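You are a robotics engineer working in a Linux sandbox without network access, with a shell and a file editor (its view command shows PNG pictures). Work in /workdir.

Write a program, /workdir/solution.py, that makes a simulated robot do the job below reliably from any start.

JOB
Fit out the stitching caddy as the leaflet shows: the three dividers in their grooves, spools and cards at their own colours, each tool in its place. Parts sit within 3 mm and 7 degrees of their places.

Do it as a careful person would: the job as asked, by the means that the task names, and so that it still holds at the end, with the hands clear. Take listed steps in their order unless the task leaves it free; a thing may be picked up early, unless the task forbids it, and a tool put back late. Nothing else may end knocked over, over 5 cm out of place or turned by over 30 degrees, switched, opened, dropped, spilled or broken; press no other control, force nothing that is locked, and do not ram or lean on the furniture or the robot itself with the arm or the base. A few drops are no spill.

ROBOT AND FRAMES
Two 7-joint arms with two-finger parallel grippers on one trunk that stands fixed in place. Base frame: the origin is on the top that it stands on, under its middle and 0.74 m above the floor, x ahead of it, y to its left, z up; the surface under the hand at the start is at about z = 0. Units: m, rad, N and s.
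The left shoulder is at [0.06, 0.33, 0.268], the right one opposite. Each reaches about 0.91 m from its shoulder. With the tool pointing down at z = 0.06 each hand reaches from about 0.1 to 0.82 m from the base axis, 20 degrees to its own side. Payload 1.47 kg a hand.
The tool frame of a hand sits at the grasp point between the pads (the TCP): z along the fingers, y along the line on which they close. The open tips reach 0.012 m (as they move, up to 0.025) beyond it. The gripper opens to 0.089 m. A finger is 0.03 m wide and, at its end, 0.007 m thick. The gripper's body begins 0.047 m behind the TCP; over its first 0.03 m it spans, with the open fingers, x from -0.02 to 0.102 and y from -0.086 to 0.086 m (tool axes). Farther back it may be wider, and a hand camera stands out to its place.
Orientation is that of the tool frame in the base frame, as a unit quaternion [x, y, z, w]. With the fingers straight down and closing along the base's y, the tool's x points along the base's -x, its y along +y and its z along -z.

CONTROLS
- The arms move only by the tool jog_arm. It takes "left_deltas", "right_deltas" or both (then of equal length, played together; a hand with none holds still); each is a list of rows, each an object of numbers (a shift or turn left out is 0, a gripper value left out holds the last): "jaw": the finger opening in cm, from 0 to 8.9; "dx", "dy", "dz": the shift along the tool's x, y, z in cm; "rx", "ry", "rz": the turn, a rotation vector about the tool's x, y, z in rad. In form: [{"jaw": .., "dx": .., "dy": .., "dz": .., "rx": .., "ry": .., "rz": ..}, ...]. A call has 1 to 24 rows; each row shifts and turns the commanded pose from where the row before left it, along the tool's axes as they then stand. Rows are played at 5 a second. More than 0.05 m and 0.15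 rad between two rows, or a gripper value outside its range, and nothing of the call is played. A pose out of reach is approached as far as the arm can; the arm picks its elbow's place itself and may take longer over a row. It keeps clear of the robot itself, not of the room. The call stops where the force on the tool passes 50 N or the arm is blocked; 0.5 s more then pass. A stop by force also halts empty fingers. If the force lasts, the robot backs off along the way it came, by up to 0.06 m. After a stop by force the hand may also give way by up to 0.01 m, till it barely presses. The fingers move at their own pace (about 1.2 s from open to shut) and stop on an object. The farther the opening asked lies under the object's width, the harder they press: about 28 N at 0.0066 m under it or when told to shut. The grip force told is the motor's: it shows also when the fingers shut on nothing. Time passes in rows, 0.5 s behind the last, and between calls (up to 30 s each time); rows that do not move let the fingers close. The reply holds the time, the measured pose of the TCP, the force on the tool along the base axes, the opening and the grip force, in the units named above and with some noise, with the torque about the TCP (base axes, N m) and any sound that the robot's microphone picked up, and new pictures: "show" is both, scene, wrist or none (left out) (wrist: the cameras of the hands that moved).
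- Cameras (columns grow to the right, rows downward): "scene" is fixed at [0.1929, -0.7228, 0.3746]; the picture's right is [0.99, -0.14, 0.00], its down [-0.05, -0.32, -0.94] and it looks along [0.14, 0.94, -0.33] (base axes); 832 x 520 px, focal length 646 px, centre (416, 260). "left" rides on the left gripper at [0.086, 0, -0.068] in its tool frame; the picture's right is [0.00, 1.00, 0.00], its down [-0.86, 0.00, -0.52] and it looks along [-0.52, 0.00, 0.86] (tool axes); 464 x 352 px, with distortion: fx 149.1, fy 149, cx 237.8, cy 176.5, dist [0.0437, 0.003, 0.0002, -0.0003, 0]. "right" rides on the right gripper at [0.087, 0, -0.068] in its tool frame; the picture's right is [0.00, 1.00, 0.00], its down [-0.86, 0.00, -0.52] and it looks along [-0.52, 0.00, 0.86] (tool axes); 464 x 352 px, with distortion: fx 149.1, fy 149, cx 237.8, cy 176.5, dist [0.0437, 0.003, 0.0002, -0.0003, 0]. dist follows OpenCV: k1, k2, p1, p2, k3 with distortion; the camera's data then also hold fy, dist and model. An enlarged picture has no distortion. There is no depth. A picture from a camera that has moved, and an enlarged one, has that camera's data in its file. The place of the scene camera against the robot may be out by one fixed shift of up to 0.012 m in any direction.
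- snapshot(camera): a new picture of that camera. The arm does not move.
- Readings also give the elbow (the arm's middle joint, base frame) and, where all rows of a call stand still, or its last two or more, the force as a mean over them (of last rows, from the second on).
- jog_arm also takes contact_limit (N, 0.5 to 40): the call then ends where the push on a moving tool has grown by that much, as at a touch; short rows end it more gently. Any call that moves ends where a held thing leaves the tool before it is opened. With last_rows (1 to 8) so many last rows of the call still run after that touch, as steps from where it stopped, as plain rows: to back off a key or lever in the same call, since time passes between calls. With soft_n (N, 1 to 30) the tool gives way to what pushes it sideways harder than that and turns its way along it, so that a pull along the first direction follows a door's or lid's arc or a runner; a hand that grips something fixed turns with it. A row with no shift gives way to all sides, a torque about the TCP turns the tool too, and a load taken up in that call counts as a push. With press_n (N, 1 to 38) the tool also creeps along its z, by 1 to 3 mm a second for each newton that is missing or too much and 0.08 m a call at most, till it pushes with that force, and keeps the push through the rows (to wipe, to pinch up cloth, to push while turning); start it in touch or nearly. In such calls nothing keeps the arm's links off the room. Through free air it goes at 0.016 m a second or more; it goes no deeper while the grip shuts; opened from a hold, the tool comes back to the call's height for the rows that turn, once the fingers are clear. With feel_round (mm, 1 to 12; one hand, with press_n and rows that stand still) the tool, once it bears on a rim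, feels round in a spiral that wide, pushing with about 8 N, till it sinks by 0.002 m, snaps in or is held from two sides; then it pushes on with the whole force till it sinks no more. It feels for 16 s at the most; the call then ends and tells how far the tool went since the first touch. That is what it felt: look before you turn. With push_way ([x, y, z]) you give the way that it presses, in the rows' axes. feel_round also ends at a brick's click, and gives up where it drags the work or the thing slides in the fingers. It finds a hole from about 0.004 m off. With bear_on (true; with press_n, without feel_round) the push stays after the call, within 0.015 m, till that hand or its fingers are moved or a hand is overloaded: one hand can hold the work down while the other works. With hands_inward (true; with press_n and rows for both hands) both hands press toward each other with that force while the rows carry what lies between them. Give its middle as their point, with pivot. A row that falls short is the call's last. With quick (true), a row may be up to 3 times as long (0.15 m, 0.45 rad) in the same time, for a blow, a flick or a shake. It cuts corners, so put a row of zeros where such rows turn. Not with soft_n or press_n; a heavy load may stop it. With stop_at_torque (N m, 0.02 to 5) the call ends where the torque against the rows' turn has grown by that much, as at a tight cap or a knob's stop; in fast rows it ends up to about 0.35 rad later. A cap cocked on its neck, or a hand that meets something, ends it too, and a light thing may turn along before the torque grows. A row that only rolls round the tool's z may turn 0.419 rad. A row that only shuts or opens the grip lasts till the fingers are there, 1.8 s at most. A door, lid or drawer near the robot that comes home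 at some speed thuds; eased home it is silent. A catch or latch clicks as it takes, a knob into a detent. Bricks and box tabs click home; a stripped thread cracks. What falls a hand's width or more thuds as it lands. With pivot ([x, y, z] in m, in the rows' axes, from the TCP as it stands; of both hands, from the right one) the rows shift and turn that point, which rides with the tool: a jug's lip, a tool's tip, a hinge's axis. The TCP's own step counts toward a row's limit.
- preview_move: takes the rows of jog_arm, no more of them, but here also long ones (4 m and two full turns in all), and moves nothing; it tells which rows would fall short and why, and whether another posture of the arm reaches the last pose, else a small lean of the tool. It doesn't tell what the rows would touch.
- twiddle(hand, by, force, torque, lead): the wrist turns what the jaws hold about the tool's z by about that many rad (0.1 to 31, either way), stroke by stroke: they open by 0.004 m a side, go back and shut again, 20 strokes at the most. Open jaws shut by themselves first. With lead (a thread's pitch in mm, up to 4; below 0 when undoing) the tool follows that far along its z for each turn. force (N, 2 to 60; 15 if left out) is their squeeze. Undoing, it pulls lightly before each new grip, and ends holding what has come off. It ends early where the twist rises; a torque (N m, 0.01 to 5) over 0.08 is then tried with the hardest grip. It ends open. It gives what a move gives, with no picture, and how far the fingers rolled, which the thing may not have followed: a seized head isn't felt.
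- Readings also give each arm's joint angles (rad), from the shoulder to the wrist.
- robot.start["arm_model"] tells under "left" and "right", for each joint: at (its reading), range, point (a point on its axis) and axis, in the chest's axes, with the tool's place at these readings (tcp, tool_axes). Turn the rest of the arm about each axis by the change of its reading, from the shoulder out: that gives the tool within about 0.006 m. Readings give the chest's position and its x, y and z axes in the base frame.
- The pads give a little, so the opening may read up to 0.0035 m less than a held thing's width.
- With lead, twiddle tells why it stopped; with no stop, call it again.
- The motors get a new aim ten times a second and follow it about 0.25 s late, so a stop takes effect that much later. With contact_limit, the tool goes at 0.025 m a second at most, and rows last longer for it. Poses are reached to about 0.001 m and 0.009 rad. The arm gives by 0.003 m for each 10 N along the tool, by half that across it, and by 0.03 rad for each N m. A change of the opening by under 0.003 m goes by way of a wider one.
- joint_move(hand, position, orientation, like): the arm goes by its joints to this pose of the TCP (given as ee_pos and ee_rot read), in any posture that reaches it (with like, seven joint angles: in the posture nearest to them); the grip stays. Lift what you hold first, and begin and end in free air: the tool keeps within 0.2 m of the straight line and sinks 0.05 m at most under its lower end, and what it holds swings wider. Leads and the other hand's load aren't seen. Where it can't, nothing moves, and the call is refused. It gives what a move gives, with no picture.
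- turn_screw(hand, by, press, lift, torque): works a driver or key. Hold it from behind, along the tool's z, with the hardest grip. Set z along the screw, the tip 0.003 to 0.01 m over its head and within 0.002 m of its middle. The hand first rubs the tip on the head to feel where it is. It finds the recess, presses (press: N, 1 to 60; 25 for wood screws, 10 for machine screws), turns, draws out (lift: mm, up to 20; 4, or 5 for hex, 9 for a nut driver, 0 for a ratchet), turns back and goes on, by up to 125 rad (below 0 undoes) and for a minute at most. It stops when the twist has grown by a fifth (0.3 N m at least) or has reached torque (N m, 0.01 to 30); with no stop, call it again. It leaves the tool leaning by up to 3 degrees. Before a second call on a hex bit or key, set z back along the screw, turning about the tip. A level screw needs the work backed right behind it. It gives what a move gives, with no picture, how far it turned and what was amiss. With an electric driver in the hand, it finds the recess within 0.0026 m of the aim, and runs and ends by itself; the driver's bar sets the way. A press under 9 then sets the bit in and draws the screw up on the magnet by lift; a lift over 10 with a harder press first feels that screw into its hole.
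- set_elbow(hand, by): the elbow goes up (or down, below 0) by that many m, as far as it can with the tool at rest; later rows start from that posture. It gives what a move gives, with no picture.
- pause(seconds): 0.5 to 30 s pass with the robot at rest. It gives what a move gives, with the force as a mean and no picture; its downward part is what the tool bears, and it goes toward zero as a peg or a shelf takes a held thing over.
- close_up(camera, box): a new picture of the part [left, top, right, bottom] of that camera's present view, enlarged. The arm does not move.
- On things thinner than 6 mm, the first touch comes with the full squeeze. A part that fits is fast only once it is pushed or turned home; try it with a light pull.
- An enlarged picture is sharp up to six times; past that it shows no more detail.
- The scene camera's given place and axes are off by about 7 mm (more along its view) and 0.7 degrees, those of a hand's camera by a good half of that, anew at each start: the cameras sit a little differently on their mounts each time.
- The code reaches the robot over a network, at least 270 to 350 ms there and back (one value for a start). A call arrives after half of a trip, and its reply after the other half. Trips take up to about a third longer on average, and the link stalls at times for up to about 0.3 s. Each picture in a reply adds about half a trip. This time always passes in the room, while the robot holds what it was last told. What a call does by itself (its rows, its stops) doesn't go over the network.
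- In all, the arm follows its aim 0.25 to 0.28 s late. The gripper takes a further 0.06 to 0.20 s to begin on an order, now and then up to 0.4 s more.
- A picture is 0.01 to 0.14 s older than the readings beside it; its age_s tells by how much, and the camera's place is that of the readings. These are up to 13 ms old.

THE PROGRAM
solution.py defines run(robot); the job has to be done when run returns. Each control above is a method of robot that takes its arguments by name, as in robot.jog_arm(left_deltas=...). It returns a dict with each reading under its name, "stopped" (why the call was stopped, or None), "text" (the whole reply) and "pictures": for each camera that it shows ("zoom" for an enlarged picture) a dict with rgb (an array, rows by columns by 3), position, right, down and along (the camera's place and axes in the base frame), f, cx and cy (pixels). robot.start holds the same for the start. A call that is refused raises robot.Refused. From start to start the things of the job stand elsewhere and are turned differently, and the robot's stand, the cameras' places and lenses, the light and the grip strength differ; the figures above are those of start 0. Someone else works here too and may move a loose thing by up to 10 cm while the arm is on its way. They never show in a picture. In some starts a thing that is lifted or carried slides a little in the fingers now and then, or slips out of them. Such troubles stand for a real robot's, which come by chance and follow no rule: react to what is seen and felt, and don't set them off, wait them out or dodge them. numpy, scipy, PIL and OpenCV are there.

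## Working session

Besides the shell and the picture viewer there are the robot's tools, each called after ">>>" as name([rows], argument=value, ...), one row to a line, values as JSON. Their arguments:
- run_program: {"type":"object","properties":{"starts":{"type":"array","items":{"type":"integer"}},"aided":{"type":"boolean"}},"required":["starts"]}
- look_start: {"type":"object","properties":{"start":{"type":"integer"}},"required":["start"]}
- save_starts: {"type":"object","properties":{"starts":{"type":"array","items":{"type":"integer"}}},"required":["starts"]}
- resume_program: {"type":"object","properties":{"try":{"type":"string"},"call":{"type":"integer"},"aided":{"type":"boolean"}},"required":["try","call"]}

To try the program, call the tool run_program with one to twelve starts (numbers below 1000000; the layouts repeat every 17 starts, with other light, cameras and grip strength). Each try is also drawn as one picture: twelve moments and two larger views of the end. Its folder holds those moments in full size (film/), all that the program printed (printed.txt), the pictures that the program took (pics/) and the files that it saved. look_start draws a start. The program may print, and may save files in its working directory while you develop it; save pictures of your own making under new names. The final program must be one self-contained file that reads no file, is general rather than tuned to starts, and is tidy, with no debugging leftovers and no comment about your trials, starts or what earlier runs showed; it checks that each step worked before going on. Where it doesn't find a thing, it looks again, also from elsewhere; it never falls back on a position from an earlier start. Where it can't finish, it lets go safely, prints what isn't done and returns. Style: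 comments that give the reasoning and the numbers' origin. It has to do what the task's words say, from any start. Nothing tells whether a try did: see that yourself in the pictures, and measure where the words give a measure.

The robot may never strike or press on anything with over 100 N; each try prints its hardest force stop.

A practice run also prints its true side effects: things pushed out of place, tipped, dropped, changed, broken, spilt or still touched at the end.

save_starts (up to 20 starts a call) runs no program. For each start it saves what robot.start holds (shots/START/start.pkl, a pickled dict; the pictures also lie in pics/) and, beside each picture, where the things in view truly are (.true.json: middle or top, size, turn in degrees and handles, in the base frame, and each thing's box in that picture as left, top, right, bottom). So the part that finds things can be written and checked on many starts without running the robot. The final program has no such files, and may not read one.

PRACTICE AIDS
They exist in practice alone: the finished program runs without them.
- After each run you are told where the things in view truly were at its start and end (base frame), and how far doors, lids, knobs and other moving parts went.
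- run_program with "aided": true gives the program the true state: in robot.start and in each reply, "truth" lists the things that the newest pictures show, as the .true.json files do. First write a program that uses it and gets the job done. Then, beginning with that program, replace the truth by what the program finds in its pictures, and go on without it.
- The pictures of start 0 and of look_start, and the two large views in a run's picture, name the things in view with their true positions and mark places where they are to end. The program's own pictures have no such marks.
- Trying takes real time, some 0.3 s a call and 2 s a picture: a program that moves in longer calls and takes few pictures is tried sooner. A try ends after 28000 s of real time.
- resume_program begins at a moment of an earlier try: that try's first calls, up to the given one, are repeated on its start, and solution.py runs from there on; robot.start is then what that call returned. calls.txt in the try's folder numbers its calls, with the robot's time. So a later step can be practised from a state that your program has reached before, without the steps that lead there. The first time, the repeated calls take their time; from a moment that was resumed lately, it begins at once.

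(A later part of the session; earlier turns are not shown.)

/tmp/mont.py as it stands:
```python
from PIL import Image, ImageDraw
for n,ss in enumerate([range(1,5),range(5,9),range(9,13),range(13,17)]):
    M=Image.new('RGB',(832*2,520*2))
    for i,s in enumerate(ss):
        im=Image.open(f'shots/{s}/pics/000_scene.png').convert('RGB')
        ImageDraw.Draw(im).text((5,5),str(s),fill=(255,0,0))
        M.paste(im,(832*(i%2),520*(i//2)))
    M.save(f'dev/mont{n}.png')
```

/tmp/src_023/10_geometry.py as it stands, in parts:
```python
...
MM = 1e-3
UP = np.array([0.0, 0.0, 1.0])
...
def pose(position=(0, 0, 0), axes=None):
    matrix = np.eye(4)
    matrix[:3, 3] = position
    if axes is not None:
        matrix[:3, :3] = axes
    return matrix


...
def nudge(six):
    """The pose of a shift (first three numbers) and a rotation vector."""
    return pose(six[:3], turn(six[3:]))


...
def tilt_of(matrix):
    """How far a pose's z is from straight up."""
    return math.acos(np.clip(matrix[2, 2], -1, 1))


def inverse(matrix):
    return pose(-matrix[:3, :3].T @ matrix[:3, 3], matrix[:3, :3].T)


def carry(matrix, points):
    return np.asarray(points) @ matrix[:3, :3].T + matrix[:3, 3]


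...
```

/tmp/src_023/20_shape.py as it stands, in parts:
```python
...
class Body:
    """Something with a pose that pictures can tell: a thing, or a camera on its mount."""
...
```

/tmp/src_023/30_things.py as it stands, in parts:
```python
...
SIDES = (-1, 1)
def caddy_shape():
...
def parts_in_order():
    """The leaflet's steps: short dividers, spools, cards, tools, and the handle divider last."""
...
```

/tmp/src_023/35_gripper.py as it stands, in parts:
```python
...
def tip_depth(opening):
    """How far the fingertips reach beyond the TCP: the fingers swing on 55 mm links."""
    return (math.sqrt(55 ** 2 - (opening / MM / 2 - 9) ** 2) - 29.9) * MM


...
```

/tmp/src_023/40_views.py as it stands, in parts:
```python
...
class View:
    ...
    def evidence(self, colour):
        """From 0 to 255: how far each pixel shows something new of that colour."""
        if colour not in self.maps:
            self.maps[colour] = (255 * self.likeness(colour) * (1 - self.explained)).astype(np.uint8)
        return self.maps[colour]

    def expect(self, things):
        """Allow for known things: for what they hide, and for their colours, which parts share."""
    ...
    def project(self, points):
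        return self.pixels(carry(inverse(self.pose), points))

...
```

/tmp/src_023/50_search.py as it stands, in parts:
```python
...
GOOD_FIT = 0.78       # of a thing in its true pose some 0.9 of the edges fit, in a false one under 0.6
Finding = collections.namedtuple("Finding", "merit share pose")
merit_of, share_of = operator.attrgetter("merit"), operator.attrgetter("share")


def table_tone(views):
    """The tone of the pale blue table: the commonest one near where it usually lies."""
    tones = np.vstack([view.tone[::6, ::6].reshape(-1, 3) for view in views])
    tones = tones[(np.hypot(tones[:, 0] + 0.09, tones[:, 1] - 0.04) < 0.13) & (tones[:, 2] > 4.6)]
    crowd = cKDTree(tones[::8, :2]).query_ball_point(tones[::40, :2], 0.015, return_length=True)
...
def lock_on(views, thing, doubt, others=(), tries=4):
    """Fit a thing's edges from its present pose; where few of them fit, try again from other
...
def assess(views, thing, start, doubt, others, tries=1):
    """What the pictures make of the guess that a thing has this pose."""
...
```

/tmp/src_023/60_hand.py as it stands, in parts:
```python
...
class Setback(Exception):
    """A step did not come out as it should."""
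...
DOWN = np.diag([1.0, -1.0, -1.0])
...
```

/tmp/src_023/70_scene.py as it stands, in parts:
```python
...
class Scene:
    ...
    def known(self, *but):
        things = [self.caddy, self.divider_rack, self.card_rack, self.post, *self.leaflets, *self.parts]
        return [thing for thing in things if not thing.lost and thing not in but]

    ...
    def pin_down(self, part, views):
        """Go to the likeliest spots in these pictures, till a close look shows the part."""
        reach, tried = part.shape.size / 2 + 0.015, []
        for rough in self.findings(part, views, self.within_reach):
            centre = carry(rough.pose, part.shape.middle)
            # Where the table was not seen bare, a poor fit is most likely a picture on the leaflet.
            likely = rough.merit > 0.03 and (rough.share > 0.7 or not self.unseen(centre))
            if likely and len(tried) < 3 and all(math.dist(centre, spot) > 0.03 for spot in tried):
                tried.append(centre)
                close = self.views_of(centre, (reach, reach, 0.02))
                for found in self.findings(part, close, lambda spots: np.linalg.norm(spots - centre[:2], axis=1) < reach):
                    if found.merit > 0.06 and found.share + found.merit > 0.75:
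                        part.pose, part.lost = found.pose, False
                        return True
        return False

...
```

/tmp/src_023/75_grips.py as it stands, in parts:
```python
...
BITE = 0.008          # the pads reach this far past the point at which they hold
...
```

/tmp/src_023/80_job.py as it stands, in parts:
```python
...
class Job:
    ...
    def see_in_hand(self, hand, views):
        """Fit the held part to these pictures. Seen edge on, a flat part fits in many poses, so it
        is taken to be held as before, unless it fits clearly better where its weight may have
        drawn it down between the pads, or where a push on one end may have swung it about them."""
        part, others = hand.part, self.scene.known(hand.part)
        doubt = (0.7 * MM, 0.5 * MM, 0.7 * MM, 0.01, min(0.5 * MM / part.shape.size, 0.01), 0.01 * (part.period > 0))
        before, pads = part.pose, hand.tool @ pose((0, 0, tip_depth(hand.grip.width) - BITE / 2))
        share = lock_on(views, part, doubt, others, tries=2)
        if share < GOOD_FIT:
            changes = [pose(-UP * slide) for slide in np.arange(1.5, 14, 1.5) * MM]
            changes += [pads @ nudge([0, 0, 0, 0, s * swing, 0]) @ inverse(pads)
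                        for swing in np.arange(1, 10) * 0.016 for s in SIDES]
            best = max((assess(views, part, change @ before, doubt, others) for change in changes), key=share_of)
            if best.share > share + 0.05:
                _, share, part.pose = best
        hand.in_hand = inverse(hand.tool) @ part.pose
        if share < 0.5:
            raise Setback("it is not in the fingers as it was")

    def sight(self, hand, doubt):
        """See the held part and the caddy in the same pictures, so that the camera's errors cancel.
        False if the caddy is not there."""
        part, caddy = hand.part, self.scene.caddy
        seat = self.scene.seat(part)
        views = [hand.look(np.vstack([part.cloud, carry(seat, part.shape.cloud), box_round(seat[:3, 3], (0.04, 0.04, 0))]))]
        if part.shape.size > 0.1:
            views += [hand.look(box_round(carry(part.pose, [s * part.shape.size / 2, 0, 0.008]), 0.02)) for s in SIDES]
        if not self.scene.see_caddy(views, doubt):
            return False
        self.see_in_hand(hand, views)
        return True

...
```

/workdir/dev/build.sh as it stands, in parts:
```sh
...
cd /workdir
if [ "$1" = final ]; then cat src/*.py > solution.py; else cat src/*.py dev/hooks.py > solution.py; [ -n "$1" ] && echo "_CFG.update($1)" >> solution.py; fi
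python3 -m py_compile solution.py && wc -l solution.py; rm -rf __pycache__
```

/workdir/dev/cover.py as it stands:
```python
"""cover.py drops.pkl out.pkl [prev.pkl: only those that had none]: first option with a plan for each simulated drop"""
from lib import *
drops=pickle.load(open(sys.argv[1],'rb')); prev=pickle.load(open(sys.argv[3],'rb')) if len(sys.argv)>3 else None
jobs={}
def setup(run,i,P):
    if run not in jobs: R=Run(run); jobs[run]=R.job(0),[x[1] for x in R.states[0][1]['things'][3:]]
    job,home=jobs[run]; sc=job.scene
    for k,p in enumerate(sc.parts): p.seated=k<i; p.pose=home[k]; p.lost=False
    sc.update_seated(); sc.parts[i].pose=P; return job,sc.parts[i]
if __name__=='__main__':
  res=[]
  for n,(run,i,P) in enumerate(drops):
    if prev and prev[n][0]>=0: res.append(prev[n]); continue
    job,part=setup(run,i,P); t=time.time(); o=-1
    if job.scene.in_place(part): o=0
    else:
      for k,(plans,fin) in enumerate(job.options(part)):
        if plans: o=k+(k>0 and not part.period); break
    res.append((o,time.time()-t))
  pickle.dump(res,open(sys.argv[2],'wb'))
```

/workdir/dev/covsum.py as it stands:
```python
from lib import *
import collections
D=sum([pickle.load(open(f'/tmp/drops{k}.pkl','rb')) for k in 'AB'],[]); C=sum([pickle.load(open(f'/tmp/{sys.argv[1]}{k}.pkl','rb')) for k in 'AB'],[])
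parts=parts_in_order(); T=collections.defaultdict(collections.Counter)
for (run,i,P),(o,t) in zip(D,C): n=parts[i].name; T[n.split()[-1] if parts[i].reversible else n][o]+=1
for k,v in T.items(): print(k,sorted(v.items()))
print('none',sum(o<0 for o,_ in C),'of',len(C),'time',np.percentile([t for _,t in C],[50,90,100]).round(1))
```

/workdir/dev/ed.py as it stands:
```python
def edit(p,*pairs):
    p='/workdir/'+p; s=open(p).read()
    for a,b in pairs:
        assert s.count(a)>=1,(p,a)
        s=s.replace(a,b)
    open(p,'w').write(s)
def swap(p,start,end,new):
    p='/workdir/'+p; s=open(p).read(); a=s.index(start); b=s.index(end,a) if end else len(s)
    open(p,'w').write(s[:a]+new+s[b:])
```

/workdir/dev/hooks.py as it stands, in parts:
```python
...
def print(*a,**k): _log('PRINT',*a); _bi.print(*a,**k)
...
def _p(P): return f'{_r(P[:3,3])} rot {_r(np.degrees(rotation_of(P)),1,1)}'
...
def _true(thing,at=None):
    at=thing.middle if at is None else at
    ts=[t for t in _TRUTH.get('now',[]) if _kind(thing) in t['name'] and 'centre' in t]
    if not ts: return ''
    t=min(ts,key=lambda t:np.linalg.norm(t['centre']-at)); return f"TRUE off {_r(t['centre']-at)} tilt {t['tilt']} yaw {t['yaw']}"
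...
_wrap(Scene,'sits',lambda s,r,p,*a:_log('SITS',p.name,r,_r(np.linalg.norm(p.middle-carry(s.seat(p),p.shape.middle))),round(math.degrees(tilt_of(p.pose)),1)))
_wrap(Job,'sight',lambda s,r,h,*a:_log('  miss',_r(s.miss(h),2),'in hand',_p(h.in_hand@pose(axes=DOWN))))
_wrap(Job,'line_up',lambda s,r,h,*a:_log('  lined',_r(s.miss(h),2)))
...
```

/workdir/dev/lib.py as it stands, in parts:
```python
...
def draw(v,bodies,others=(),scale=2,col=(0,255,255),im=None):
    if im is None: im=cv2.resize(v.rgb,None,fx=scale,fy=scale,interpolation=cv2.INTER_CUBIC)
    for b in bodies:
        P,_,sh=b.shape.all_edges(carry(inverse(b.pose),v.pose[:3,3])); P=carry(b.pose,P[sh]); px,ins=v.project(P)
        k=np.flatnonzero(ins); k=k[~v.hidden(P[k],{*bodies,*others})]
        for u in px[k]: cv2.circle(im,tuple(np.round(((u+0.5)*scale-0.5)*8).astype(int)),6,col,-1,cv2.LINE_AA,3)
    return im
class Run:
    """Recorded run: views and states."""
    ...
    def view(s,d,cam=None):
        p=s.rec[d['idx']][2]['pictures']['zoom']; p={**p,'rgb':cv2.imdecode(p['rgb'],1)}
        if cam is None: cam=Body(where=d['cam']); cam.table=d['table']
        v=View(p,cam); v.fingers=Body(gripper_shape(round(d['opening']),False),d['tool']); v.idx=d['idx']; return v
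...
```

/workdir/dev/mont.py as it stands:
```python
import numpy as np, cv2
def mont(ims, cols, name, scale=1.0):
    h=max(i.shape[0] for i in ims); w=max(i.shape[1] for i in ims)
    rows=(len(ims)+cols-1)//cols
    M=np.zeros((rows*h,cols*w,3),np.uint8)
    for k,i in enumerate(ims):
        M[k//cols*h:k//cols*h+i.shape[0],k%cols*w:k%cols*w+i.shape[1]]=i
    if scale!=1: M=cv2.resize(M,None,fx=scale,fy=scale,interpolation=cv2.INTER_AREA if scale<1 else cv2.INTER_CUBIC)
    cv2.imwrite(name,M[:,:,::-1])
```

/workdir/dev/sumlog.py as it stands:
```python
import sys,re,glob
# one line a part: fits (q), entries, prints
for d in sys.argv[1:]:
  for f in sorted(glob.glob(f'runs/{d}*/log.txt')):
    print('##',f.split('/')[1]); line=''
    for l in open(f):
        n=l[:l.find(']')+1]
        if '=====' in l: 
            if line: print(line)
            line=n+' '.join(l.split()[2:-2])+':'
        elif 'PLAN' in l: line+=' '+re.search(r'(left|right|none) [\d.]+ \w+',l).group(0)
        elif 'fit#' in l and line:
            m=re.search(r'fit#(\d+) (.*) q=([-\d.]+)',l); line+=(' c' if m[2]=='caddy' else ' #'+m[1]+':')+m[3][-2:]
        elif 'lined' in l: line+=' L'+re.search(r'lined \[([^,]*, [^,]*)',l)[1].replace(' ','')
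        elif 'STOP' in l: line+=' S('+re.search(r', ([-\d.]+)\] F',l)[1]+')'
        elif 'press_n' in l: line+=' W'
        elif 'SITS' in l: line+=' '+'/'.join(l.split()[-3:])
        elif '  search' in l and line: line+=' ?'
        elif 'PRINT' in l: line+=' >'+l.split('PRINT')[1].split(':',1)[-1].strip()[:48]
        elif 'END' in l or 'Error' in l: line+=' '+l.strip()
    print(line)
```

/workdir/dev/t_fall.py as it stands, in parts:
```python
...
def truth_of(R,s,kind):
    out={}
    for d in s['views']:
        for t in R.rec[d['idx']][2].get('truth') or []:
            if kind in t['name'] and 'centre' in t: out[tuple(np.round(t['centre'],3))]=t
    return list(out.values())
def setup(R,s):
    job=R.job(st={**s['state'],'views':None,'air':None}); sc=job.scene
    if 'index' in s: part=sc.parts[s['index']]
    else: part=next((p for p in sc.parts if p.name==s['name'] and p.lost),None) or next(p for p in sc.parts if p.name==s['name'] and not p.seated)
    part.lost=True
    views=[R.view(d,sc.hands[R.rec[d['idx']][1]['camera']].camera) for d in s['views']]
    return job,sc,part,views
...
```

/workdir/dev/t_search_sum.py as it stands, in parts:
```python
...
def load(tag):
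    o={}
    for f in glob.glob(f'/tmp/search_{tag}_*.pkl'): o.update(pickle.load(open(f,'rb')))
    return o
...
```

```bash
cd /workdir; cat dev/t_push.py dev/covpic.py
```

```text
from cover import *
from drop import simulate
rng=np.random.default_rng(0)
for n,(run,i,P) in enumerate(drops):
    if prev[n][0]>=0: continue
    job,part=setup(run,i,P); line=f'{n} {part.name} {run[9:]}:'
    for k in range(4):
        t=time.time(); job.unrest=k*1.5; ps=job.pushes(part)
        if not ps: line+=f' no push ({len(job.scene.slides(part))} slides)'; break
        h,o,a,b=ps[0]; before=part.middle; part.pose=simulate(part,part.pose,np.zeros(3),np.zeros(3),job.scene.known(part),rng,T=3.5,push=(gripper_shape(round(o/MM),False),a,b))
        line+=f' [{len(ps)} o{o} {math.dist(a[:3,3],b[:3,3])*1000:.0f}->{math.dist(before,part.middle)*1000:.0f} {time.time()-t:.0f}s]'
        st=part.pose@part.alike
        if any(any(job.ends(part,f[-1],st,f[-1].gap).values()) for f in makeshift_grips(part)): line+=' FREE'; break
    print(line,flush=True)
"""top views of the simulated drops that got option code argv[2]"""
from lib import *
tag,code=sys.argv[1],int(sys.argv[2]); D=sum([pickle.load(open(f'/tmp/drops{k}.pkl','rb')) for k in 'AB'],[]); C=sum([pickle.load(open(f'/tmp/{tag}{k}.pkl','rb')) for k in 'AB'],[])
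sys.argv=['x','/tmp/dropsA.pkl']; from cover import setup
ims=[]
for n,((run,i,P),(o,t)) in enumerate(zip(D,C)):
    if o!=code: continue
    job,part=setup(run,i,P); im=np.full((300,300,3),235,np.uint8); c=part.middle
    hs=[(carry(t.pose,h),t is part) for t in job.scene.known() for h in t.shape.hulls]
    for h,me in sorted(hs,key=lambda e:e[0][:,2].max()+e[1]):
        px=((h[:,:2]-c[:2])[:,::-1]*-1700+150).round().astype(np.int32); g=int(max(0,220-h[:,2].max()*3500))
        cv2.fillConvexPoly(im,cv2.convexHull(px),(255,g,0) if me else (g,g,g))
    cv2.putText(im,f'{n} {part.name} {run[9:]}',(3,14),0,0.5,(0,0,255),1); cv2.putText(im,f'z{c[2]*1000:.0f} tilt{math.degrees(tilt_of(P)):.0f} ny{abs(P[2,1]):.2f}',(3,292),0,0.5,(0,0,255),1); im[:,-1]=0; im[-1]=0; ims.append(im)
mont(ims[:30],6,'dev/a.png',1)
```

```bash
cd /workdir; cat /tmp/bash_jobs.1000/4f598b3eb24d/stdout /tmp/bash_jobs.1000/4f598b3eb24d/stderr; python3 dev/covsum.py c3; python3 dev/covsum.py c2; python3 dev/covpic.py c3 -1
```

```text
short divider [(-1, 2), (0, 15), (1, 24), (3, 5), (4, 2)]
spool [(-1, 1), (0, 63), (2, 19), (3, 2), (4, 11)]
card [(-1, 7), (0, 11), (1, 73), (4, 5)]
thimble [(-1, 2), (0, 13), (2, 2), (3, 4)]
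needle case [(-1, 1), (0, 14), (2, 6), (3, 1), (4, 2)]
pincushion [(-1, 2), (0, 3), (2, 2), (3, 1), (4, 1)]
handle divider [(0, 10), (1, 7), (4, 7)]
none 15 of 318 time [  2.2   7.6 188.9]

real	15m18.283s
user	16m6.305s
sys	0m1.125s
short divider [(-1, 2), (0, 15), (1, 24), (3, 5), (4, 2)]
spool [(-1, 1), (0, 63), (2, 19), (3, 2), (4, 11)]
card [(-1, 7), (0, 11), (1, 73), (4, 5)]
thimble [(-1, 2), (0, 13), (2, 2), (3, 4)]
needle case [(-1, 1), (0, 14), (2, 6), (3, 1), (4, 2)]
pincushion [(-1, 2), (0, 3), (2, 2), (3, 1), (4, 1)]
handle divider [(0, 10), (1, 7), (4, 7)]
none 15 of 318 time [  2.2   7.6 188.9]
short divider [(-1, 3), (0, 15), (1, 22), (3, 5), (4, 3)]
spool [(-1, 4), (0, 63), (2, 19), (3, 3), (4, 7)]
card [(-1, 8), (0, 11), (1, 73), (4, 4)]
thimble [(-1, 2), (0, 13), (2, 2), (3, 4)]
needle case [(-1, 1), (0, 15), (2, 6), (4, 2)]
pincushion [(-1, 2), (0, 3), (2, 2), (3, 1), (4, 1)]
handle divider [(0, 10), (1, 7), (4, 7)]
none 20 of 318 time [ 2.3 10.8 96.2]
```

View /workdir/dev/a.png

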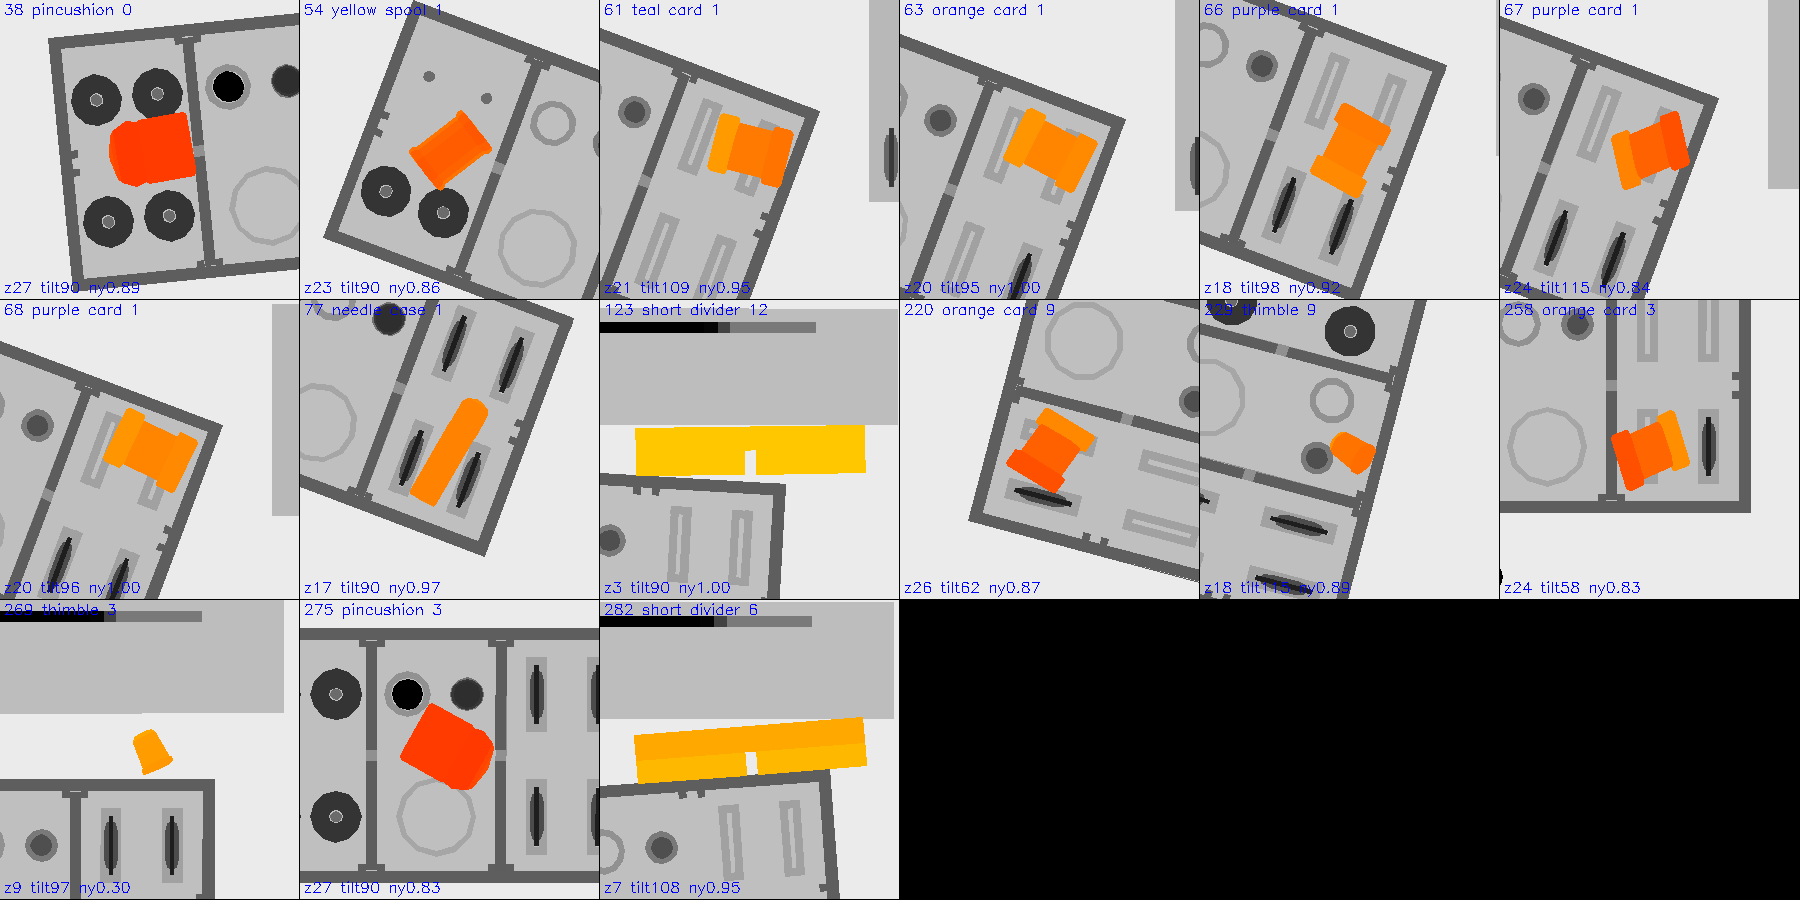

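```bash
cd /workdir; python3 - <<'E'
import sys; sys.path.insert(0,'/workdir/dev')
from ed import *
edit('src/50_search.py',('''merit_of, share_of = operator.attrgetter("merit"), operator.attrgetter("share")
''','''merit_of, share_of = operator.attrgetter("merit"), operator.attrgetter("share")


def worth_of(finding):
    """Edges and colours together, with the edges having the greater say."""
    return finding.share + finding.merit
'''))
swap('src/80_job.py','''        share = lock_on(views, part, doubt, others, tries=2)
        if share < GOOD_FIT:''','''    def sight(''','''        found = assess(views, part, before, doubt, others, tries=2)
        if found.share < GOOD_FIT:
            changes = [pose(-UP * slide) for slide in np.arange(1.5, 14, 1.5) * MM]
            changes += [pads @ nudge([0, 0, 0, 0, s * swing, 0]) @ inverse(pads)
                        for swing in np.arange(1, 10) * 0.016 for s in SIDES]
            best = max((assess(views, part, change @ before, doubt, others) for change in changes), key=worth_of)
            if worth_of(best) > worth_of(found) + 0.07:
                found = best
        part.pose, hand.in_hand = found.pose, inverse(hand.tool) @ found.pose
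        if found.share < 0.5:
            raise Setback("it is not in the fingers as it was")

''')
edit('src/70_scene.py',('found.share + found.merit > 0.75','worth_of(found) > 0.75'))
edit('dev/hooks.py',("'in hand',_p(h.in_hand@pose(axes=DOWN))))","'in hand',_p(h.in_hand@pose(axes=DOWN)),_true(h.part)))"))
E
cat dev/ed.py; sed -n '/def see_in_hand/,/def sight/p' src/80_job.py
python3 - <<'E'
import pickle
for run in ('022_start6','022_start8'):
    S=pickle.load(open(f'/workdir/runs/{run}/searches.pkl','rb'))
    print(run,[(k,s['n'],s['name'][:8],len(s['views'])) for k,s in enumerate(S)])
E
```

```text
def edit(p,*pairs):
    p='/workdir/'+p; s=open(p).read()
    for a,b in pairs:
        assert s.count(a)>=1,(p,a)
        s=s.replace(a,b)
    open(p,'w').write(s)
def swap(p,start,end,new):
    p='/workdir/'+p; s=open(p).read(); a=s.index(start); b=s.index(end,a) if end else len(s)
    open(p,'w').write(s[:a]+new+s[b:])
    def see_in_hand(self, hand, views):
        """Fit the held part to these pictures. Seen edge on, a flat part fits in many poses, so it
        is taken to be held as before, unless it fits clearly better where its weight may have
        drawn it down between the pads, or where a push on one end may have swung it about them."""
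        part, others = hand.part, self.scene.known(hand.part)
        doubt = (0.7 * MM, 0.5 * MM, 0.7 * MM, 0.01, min(0.5 * MM / part.shape.size, 0.01), 0.01 * (part.period > 0))
        before, pads = part.pose, hand.tool @ pose((0, 0, tip_depth(hand.grip.width) - BITE / 2))
        found = assess(views, part, before, doubt, others, tries=2)
        if found.share < GOOD_FIT:
            changes = [pose(-UP * slide) for slide in np.arange(1.5, 14, 1.5) * MM]
            changes += [pads @ nudge([0, 0, 0, 0, s * swing, 0]) @ inverse(pads)
                        for swing in np.arange(1, 10) * 0.016 for s in SIDES]
            best = max((assess(views, part, change @ before, doubt, others) for change in changes), key=worth_of)
            if worth_of(best) > worth_of(found) + 0.07:
                found = best
        part.pose, hand.in_hand = found.pose, inverse(hand.tool) @ found.pose
        if found.share < 0.5:
            raise Setback("it is not in the fingers as it was")

    def sight(self, hand, doubt):
022_start6 [(0, 239, 'red spoo', 12), (1, 250, 'red spoo', 3), (2, 386, 'purple c', 12), (3, 397, 'purple c', 3), (4, 493, 'thimble', 12), (5, 504, 'thimble', 3), (6, 547, 'thimble', 12), (7, 558, 'thimble', 3), (8, 601, 'thimble', 12), (9, 612, 'thimble', 3), (10, 677, 'needle c', 12), (11, 688, 'needle c', 3), (12, 752, 'pincushi', 12), (13, 763, 'pincushi', 3), (14, 840, 'handle d', 12), (15, 860, 'handle d', 12), (16, 883, 'handle d', 16), (17, 894, 'handle d', 3), (18, 905, 'handle d', 3), (19, 924, 'handle d', 12), (20, 935, 'handle d', 3), (21, 946, 'handle d', 3), (22, 957, 'handle d', 3), (23, 990, 'handle d', 12), (24, 1001, 'handle d', 3), (25, 1012, 'handle d', 3), (26, 1023, 'handle d', 3), (27, 1043, 'handle d', 12), (28, 1066, 'handle d', 16), (29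, 1077, 'handle d', 3), (30, 1096, 'handle d', 12), (31, 1107, 'handle d', 3), (32, 1118, 'handle d', 3), (33, 1129, 'handle d', 3), (34, 1152, 'handle d', 16), (35, 1183, 'handle d', 12), (36, 1194, 'handle d', 3), (37, 1214, 'handle d', 12), (38, 1237, 'handle d', 16), (39, 1248, 'handle d', 3), (40, 1259, 'handle d', 3), (41, 1278, 'handle d', 12), (42, 1289, 'handle d', 3), (43, 1300, 'handle d', 3)]
022_start8 [(0, 241, 'red spoo', 12), (1, 252, 'red spoo', 3), (2, 295, 'red spoo', 12), (3, 306, 'red spoo', 3), (4, 457, 'pink car', 12), (5, 468, 'pink car', 3), (6, 554, 'thimble', 12), (7, 567, 'thimble', 3), (8, 588, 'thimble', 12), (9, 593, 'thimble', 0), (10, 615, 'thimble', 16), (11, 637, 'thimble', 16), (12, 648, 'thimble', 3), (13, 659, 'thimble', 3), (14, 682, 'thimble', 16), (15, 693, 'thimble', 3), (16, 705, 'thimble', 3), (17, 716, 'thimble', 3), (18, 754, 'needle c', 12), (19, 765, 'needle c', 3), (20, 832, 'pincushi', 12), (21, 845, 'pincushi', 3), (22, 887, 'pincushi', 12), (23, 898, 'pincushi', 3), (24, 959, 'purple c', 12), (25, 970, 'purple c', 3), (26, 1018, 'pink car', 12), (27, 1029, 'pink car', 3), (28, 1077, 'thimble', 12), (29, 1090, 'thimble', 3), (30, 1111, 'thimble', 12), (31, 1116, 'thimble', 0), (32, 1138, 'thimble', 16), (33, 1160, 'thimble', 16), (34, 1171, 'thimble', 3), (35, 1182, 'thimble', 3), (36, 1205, 'thimble', 16), (37, 1216, 'thimble', 3), (38, 1228, 'thimble', 3), (39, 1240, 'thimble', 3), (40, 1272, 'thimble', 12), (41, 1284, 'thimble', 3)]
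```

```bash
cd /workdir; cat > dev/t_inhand2.py <<'E'
from lib import *
shapes={p.name:p.shape for p in parts_in_order()}; shapes['caddy']=caddy_shape()
for d in sorted(glob.glob('runs/01[7]*')+glob.glob('runs/02[1-3]*'))[int(sys.argv[1])::2]:
  R=Run(d[5:])
  for f in R.fits:
    if f['doubt'] is None or not np.isclose(f['doubt'][0],0.0007) or f['q']>=GOOD_FIT or f['name'] not in shapes: continue
    vs=[R.view(x) for x in f['views']]
    part=next(p for p in parts_in_order() if p.name==f['name']); others=[Body(shapes[n],p) for n,p in f['others'] if n in shapes]
    tool=vs[0].fingers.pose; before=f['start']; doubt=f['doubt']; pads=tool@pose((0,0,tip_depth(part.width)-BITE/2))
    T=R.rec[f['views'][-1]['idx']][2].get('truth') or []
    tr=[t for t in T if part.name.split()[-1] in t['name'] and 'centre' in t]
    if not tr: continue
    t=min(tr,key=lambda t:math.dist(t['centre'],carry(before,part.shape.middle)))
    found=assess(vs,part,before,doubt,others,tries=2)
    changes=[pose(-UP*s) for s in np.arange(1.5,14,1.5)*MM]+[pads@nudge([0,0,0,0,s*w,0])@inverse(pads) for w in np.arange(1,10)*0.016 for s in SIDES]
    A=[assess(vs,part,c@before,doubt,others) for c in changes]
    o=max(A,key=share_of); o=o if o.share>found.share+0.05 else found
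    n=max(A,key=worth_of); n=n if worth_of(n)>worth_of(found)+0.07 else found
    def sh(x): return f"{x.share:.2f}/{x.merit:.2f} off {np.round((t['centre']-carry(x.pose,part.shape.middle))*1000,1)} t{math.degrees(tilt_of(x.pose)):.1f}"
    if o is not found or n is not found: print(d[5:],f['n'],part.name,'tilt',t['tilt'],'| kept',sh(found),'| old',sh(o) if o is not found else '=','| new',sh(n) if n is not found else '=',flush=True)
E
(python3 dev/t_inhand2.py 0 > /tmp/ih0.txt 2>&1 &); (python3 dev/t_inhand2.py 1 > /tmp/ih1.txt 2>&1 &)
cat > /tmp/v.py <<'E'
import sys; sys.path.insert(0,'/workdir/dev')
from t_fall import *
ims=[]
for run,ks in (('022_start6',(17,21)),('022_start8',(7,))):
    R=Run(run); S=pickle.load(open(f'runs/{run}/searches.pkl','rb'))
    for k in ks:
        s=S[k]; job,sc,part,views=setup(R,s)
        print(run,k,[(round(float(m),2),round(q,2),(carry(p,part.shape.middle)*1000).round().tolist(),round(math.degrees(tilt_of(p)))) for m,q,p in s['found'][:3]],[ (t['centre'],t['tilt'],t['yaw']) for t in truth_of(R,s,part.name)])
        ims+=[draw(v,[Body(part.shape,s['found'][0][2])],sc.known(part),1.25) for v in views]
mont(ims,3,'dev/a.png',1)
E
python3 /tmp/v.py; python3 dev/sumlog.py 022_start6 | tail -3 | cut -c1-300; grep -n "search handle" runs/022_start6/log.txt | cut -c1-260 | head -12
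```

```text
022_start6 17 [(0.08, 0.47, [385.0, 327.0, 38.0], 0), (0.08, 0.46, [385.0, 326.0, 38.0], 0), (0.06, 0.26, [355.0, 350.0, 16.0], 69)] [([0.384, 0.378, 0.046], 0, -89.0)]
022_start6 21 [(0.12, 0.57, [383.0, 382.0, 38.0], 0), (0.12, 0.56, [383.0, 382.0, 38.0], 0), (0.11, 0.4, [381.0, 445.0, 38.0], 0)] [([0.384, 0.378, 0.046], 0, -89.0)]
022_start8 7 [(0.02, 0.16, [355.0, -504.0, 11.0], 0), (0.02, 0.18, [366.0, -505.0, 11.0], 0), (0.02, 0.15, [355.0, -504.0, 11.0], 0)] [([0.356, -0.029, 0.019], 131, 74.0)]
[804]handle divider: left 4.25 set_in #200:93 #201:94 >let go for practice #202:16 #203:23 #204:31 #205:22 ? #206:15 #207:41 #208:23 #209:20 ? #210:25 #211:29 #212:41 #213:32 ? #214:39 #215:47 #216:40 #217:37 ? #218:47 #219:27 #220:38 #221:23 ? #222:27 S(312.4) #223:44 #224:53 #225:42 #226:50 ? #227
[1152]inspect: c85 #295:86 True/0.7/0.4 #296:95 True/0.6/0.2 #297:81 True/0.6/0.9 #298:87 True/0.6/0.6 #299:83 True/0.7/1.7 #300:85 True/0.6/1.1 #301:86 #302:76 #303:86 True/0.3/0.3 #304:90 #305:90 #306:58 True/0.6/0.5 #307:85 #308:76 #309:85 True/1.0/0.1 #310:83 #311:54 #312:56 True/0.7/0.3 #313:87
[1163]handle divider: #316:25 #317:34 #318:33 #319:36 ? #320:28 #321:44 #322:33 #323:30 ? #324:44 #325:38 #326:40 #327:25 #328:22 ? #329:23 #330:21 #331:43 #332:30 ? #333:39 #334:31 #335:23 ? #336:31 #337:28 #338:55 #339:27 ? #340:55 S(311.3) #341:42 #342:50 #343:42 #344:52 ? #345:37 #346:40 #347:32
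888:[840]   search handle divider 12 [(0.09, 0.23, [98.0, 773.0, 38.0], 0), (0.08, 0.21, [98.0, 773.0, 38.0], 0), (0.06, 0.16, [28.0, 778.0, 20.0], 91), (0.05, 0.16, [34.0, 769.0, 23.0], 91)] cpu 212 TRUE off [286.1, -394.6, 8.3] tilt 0 yaw -89.0
898:[860]   search handle divider 12 [(0.17, 0.41, [67.0, 741.0, 38.0], 0), (0.13, 0.32, [67.0, 744.0, 38.0], 0), (0.05, 0.15, [-32.0, 770.0, 20.0], 91), (0.05, 0.15, [-33.0, 771.0, 19.0], 91)] cpu 227 TRUE off [316.7, -363.3, 8.2] tilt 0 yaw -89.0
910:[883]   search handle divider 16 [(0.12, 0.29, [372.0, 424.0, 40.0], 162), (0.1, 0.26, [369.0, 415.0, 44.0], 160), (0.06, 0.25, [386.0, 417.0, 30.0], 52), (0.06, 0.25, [386.0, 416.0, 30.0], 52)] cpu 244 TRUE off [12.0, -46.3, 5.8] tilt 0 yaw -89.0
920:[894]   search handle divider 3 [(0.08, 0.47, [385.0, 327.0, 38.0], 0), (0.08, 0.46, [385.0, 326.0, 38.0], 0), (0.06, 0.26, [355.0, 350.0, 16.0], 69), (0.05, 0.3, [379.0, 477.0, 38.0], 0)] cpu 259 TRUE off [-1.2, 50.9, 8.3] tilt 0 yaw -89.0
930:[905]   search handle divider 3 [(0.08, 0.27, [356.0, 373.0, 24.0], 62), (0.08, 0.26, [355.0, 348.0, 24.0], 67), (0.08, 0.27, [354.0, 349.0, 24.0], 68), (0.06, 0.27, [383.0, 310.0, 38.0], 0)] cpu 270 TRUE off [28.1, 4.6, 22.5] tilt 0 yaw -89.0
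944:[924]   search handle divider 12 [(0.16, 0.53, [541.0, 304.0, 14.0], 86), (0.11, 0.42, [540.0, 299.0, 13.0], 87), (0.11, 0.44, [388.0, 419.0, 38.0], 0), (0.09, 0.45, [389.0, 416.0, 38.0], 0)] cpu 282 TRUE off [-157.0, 74.3, 31.7] tilt 0 yaw -89.0
953:[935]   search handle divider 3 [(0.11, 0.55, [380.0, 379.0, 38.0], 0), (0.1, 0.53, [380.0, 377.0, 38.0], 0), (0.06, 0.23, [352.0, 372.0, 20.0], 65), (0.06, 0.26, [350.0, 373.0, 21.0], 65)] cpu 294 TRUE off [3.7, -1.1, 8.2] tilt 0 yaw -89.0
964:[946]   search handle divider 3 [(0.12, 0.57, [383.0, 382.0, 38.0], 0), (0.12, 0.56, [383.0, 382.0, 38.0], 0), (0.11, 0.4, [381.0, 445.0, 38.0], 0), (0.11, 0.43, [382.0, 445.0, 38.0], 0)] cpu 306 TRUE off [1.4, -4.1, 8.2] tilt 0 yaw -89.0
975:[957]   search handle divider 3 [(0.14, 0.61, [381.0, 377.0, 38.0], 0), (0.11, 0.53, [381.0, 376.0, 38.0], 0), (0.08, 0.4, [381.0, 465.0, 38.0], 0), (0.08, 0.38, [381.0, 464.0, 38.0], 0)] cpu 318 TRUE off [2.9, 0.7, 8.2] tilt 0 yaw -89.0
1000:[990]   search handle divider 12 [(0.13, 0.33, [50.0, 742.0, 38.0], 0), (0.13, 0.32, [51.0, 742.0, 38.0], 0), (0.13, 0.34, [355.0, 340.0, 9.0], 76), (0.12, 0.31, [355.0, 348.0, 10.0], 76)] cpu 338 TRUE off [334.0, -363.5, 8.2] tilt 0 yaw -89.0
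1010:[1001]   search handle divider 3 [(0.14, 0.53, [382.0, 414.0, 38.0], 0), (0.14, 0.53, [382.0, 414.0, 38.0], 0), (0.12, 0.41, [358.0, 403.0, 8.0], 83), (0.11, 0.4, [358.0, 402.0, 9.0], 81)] cpu 351 TRUE off [2.3, -35.8, 8.3] tilt 0 yaw -89.0
1021:[1012]   search handle divider 3 [(0.12, 0.48, [358.0, 333.0, 9.0], 79), (0.11, 0.44, [359.0, 333.0, 10.0], 78), (0.07, 0.34, [379.0, 459.0, 38.0], 0), (0.05, 0.31, [377.0, 454.0, 38.0], 0)] cpu 365 TRUE off [25.7, 45.5, 37.1] tilt 0 yaw -89.0
```

View /workdir/dev/a.png

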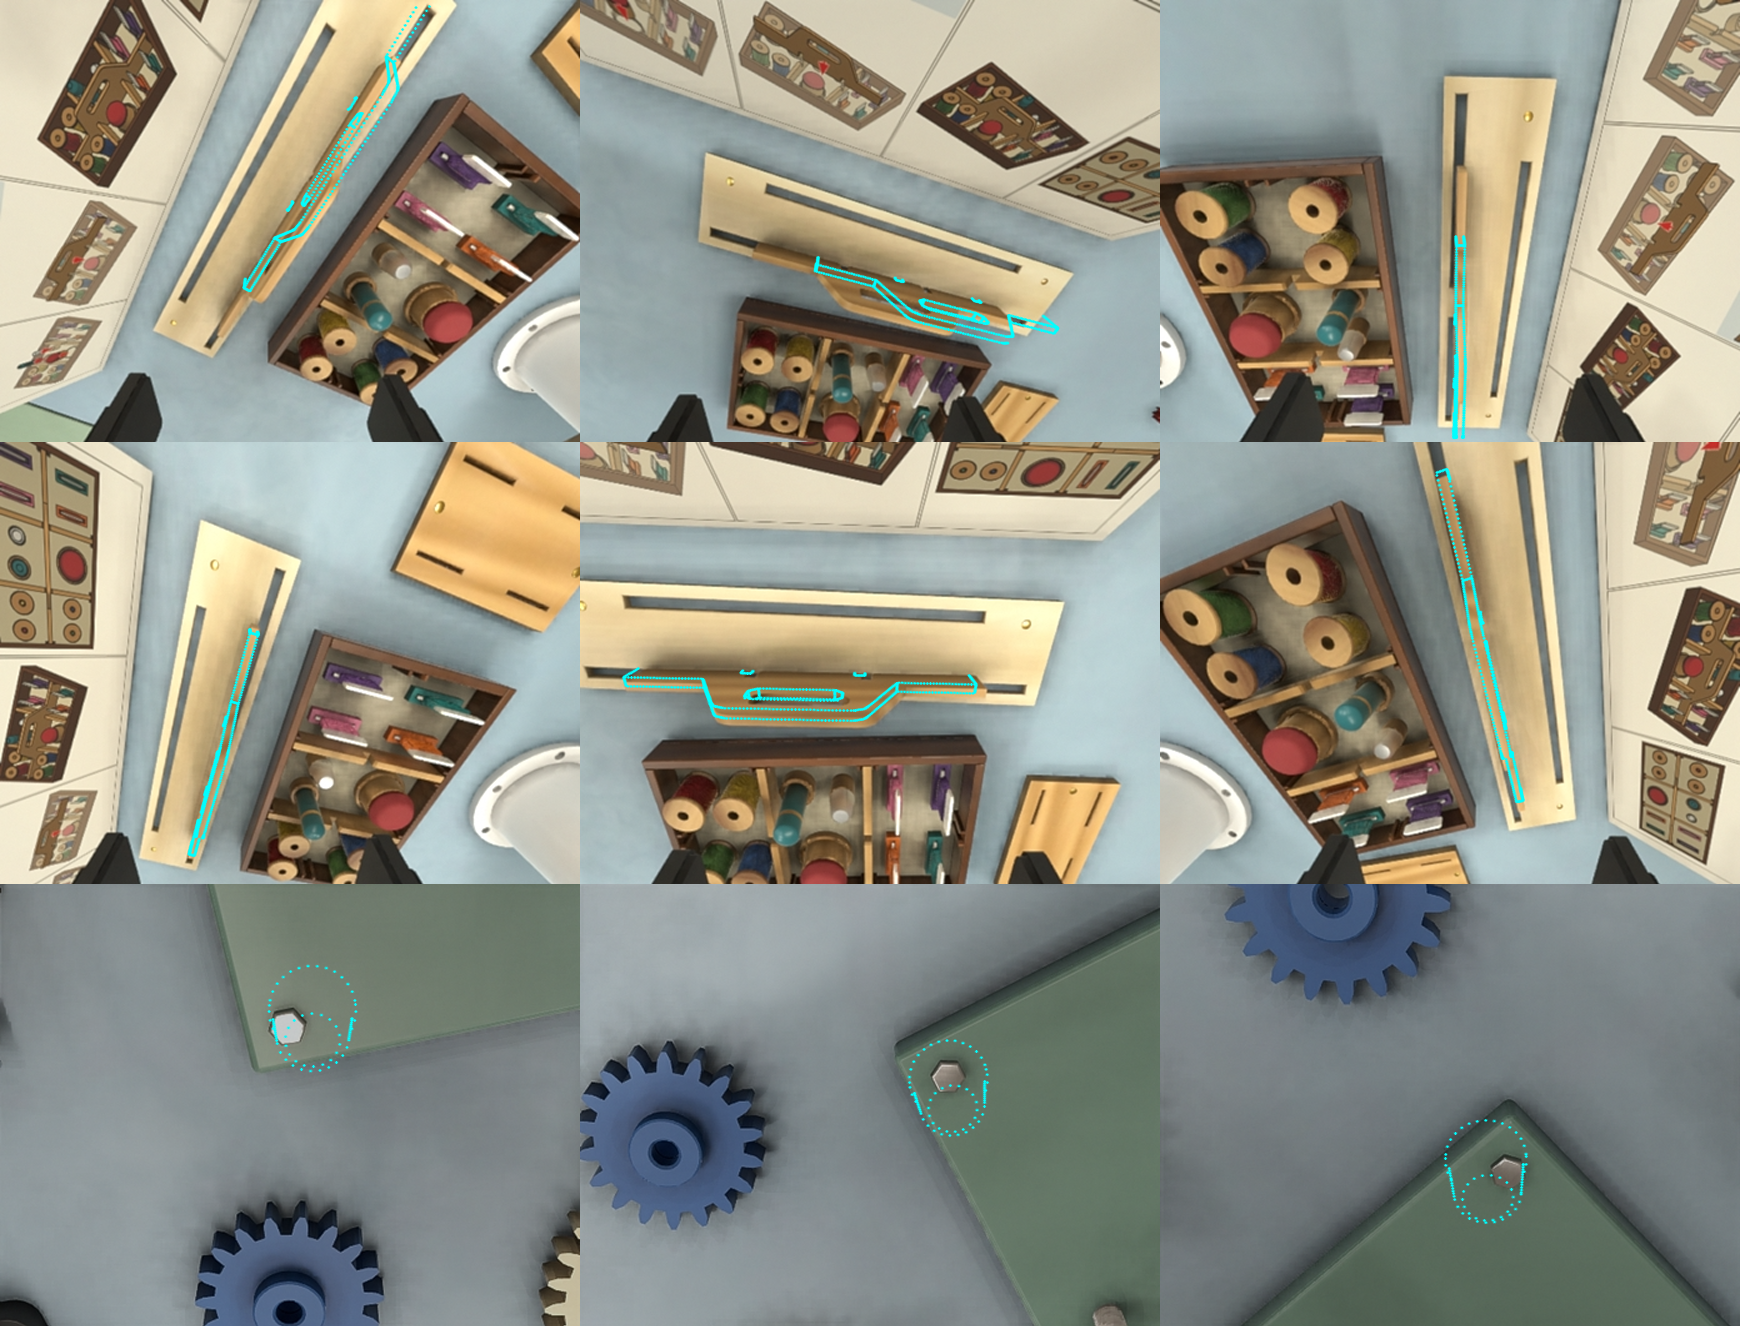

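```bash
cd /workdir; cat > /tmp/v.py <<'E'
import sys; sys.path.insert(0,'/workdir/dev')
from t_fall import *
ims=[]
for run,ks in (('022_start8',(6,8,28)),):
    R=Run(run); S=pickle.load(open(f'runs/{run}/searches.pkl','rb'))
    for k in ks:
        s=S[k]; job,sc,part,views=setup(R,s); t=truth_of(R,s,part.name)[0]; c=np.array(t['centre']); print(k,t)
        for v in views:
            px,ins=v.project(c)
            if ins:
                v.expect(sc.known(part,sc.post))
                im=cv2.getRectSubPix(v.rgb,(100,100),tuple(map(float,px))); e=cv2.getRectSubPix(v.evidence('steel'),(100,100),tuple(map(float,px)))
                ims.append(np.vstack([cv2.resize(im,None,fx=2,fy=2,interpolation=cv2.INTER_CUBIC),cv2.resize(np.dstack([e]*3),None,fx=2,fy=2)]))
mont(ims,9,'dev/a.png',1)
E
python3 /tmp/v.py; cat /tmp/ih0.txt /tmp/ih1.txt
```

```text
6 {'name': 'steel thimble', 'centre': [0.356, -0.029, 0.019], 'size': [0.019, 0.019, 0.022], 'yaw': 74.0, 'tilt': 131, 'foot_top_z': [0.003, 0.036]}
8 {'name': 'steel thimble', 'centre': [0.356, -0.029, 0.019], 'size': [0.019, 0.019, 0.022], 'yaw': 74.0, 'tilt': 131, 'foot_top_z': [0.003, 0.036]}
28 {'name': 'steel thimble', 'centre': [0.356, -0.03, 0.019], 'size': [0.019, 0.019, 0.022], 'yaw': 73.0, 'tilt': 128, 'foot_top_z': [0.003, 0.035]}
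021_start10 199 pink card tilt 180 | kept 0.64/0.26 off [-1.3 -0.3 -4. ] t0.7 | old 0.82/0.35 off [ 0.6 -0.5 -4. ] t7.5 | new 0.82/0.35 off [ 0.6 -0.5 -4. ] t7.5
021_start7 45 short divider tilt 1 | kept 0.69/0.14 off [ 0.   0.7 -0.2] t0.6 | old = | new 0.73/0.21 off [1.5 0.4 5.8] t0.4
022_start6 29 short divider tilt 0 | kept 0.70/0.18 off [1.1 0.2 0. ] t0.4 | old 0.77/0.26 off [ 2.1  0.4 -0.6] t1.9 | new 0.76/0.28 off [ 1.2  0.2 -0.8] t0.9
021_start4 40 short divider tilt 0 | kept 0.75/0.11 off [ 0.1  1.6 -0. ] t0.7 | old 0.85/0.15 off [0.5 1.6 0.3] t0.7 | new 0.85/0.15 off [0.5 1.6 0.3] t0.7
022_start11 32 short divider tilt 0 | kept 0.77/0.21 off [-1.7 -0.2 -0.3] t0.4 | old 0.84/0.21 off [-1.5 -0.2  0.5] t1.0 | new 0.84/0.21 off [-1.5 -0.2  0.5] t1.0
022_start11 50 green spool tilt 0 | kept 0.75/0.09 off [-2.3 -0.4 -0.7] t0.6 | old = | new 0.78/0.14 off [-2.2  0.2 -1.1] t3.8
022_start11 70 red spool tilt 0 | kept 0.75/0.27 off [-2.2  0.7 -0.5] t0.4 | old 0.81/0.29 off [-2.3  0.7 -0.4] t2.6 | new 0.81/0.29 off [-2.3  0.7 -0.4] t2.6
```

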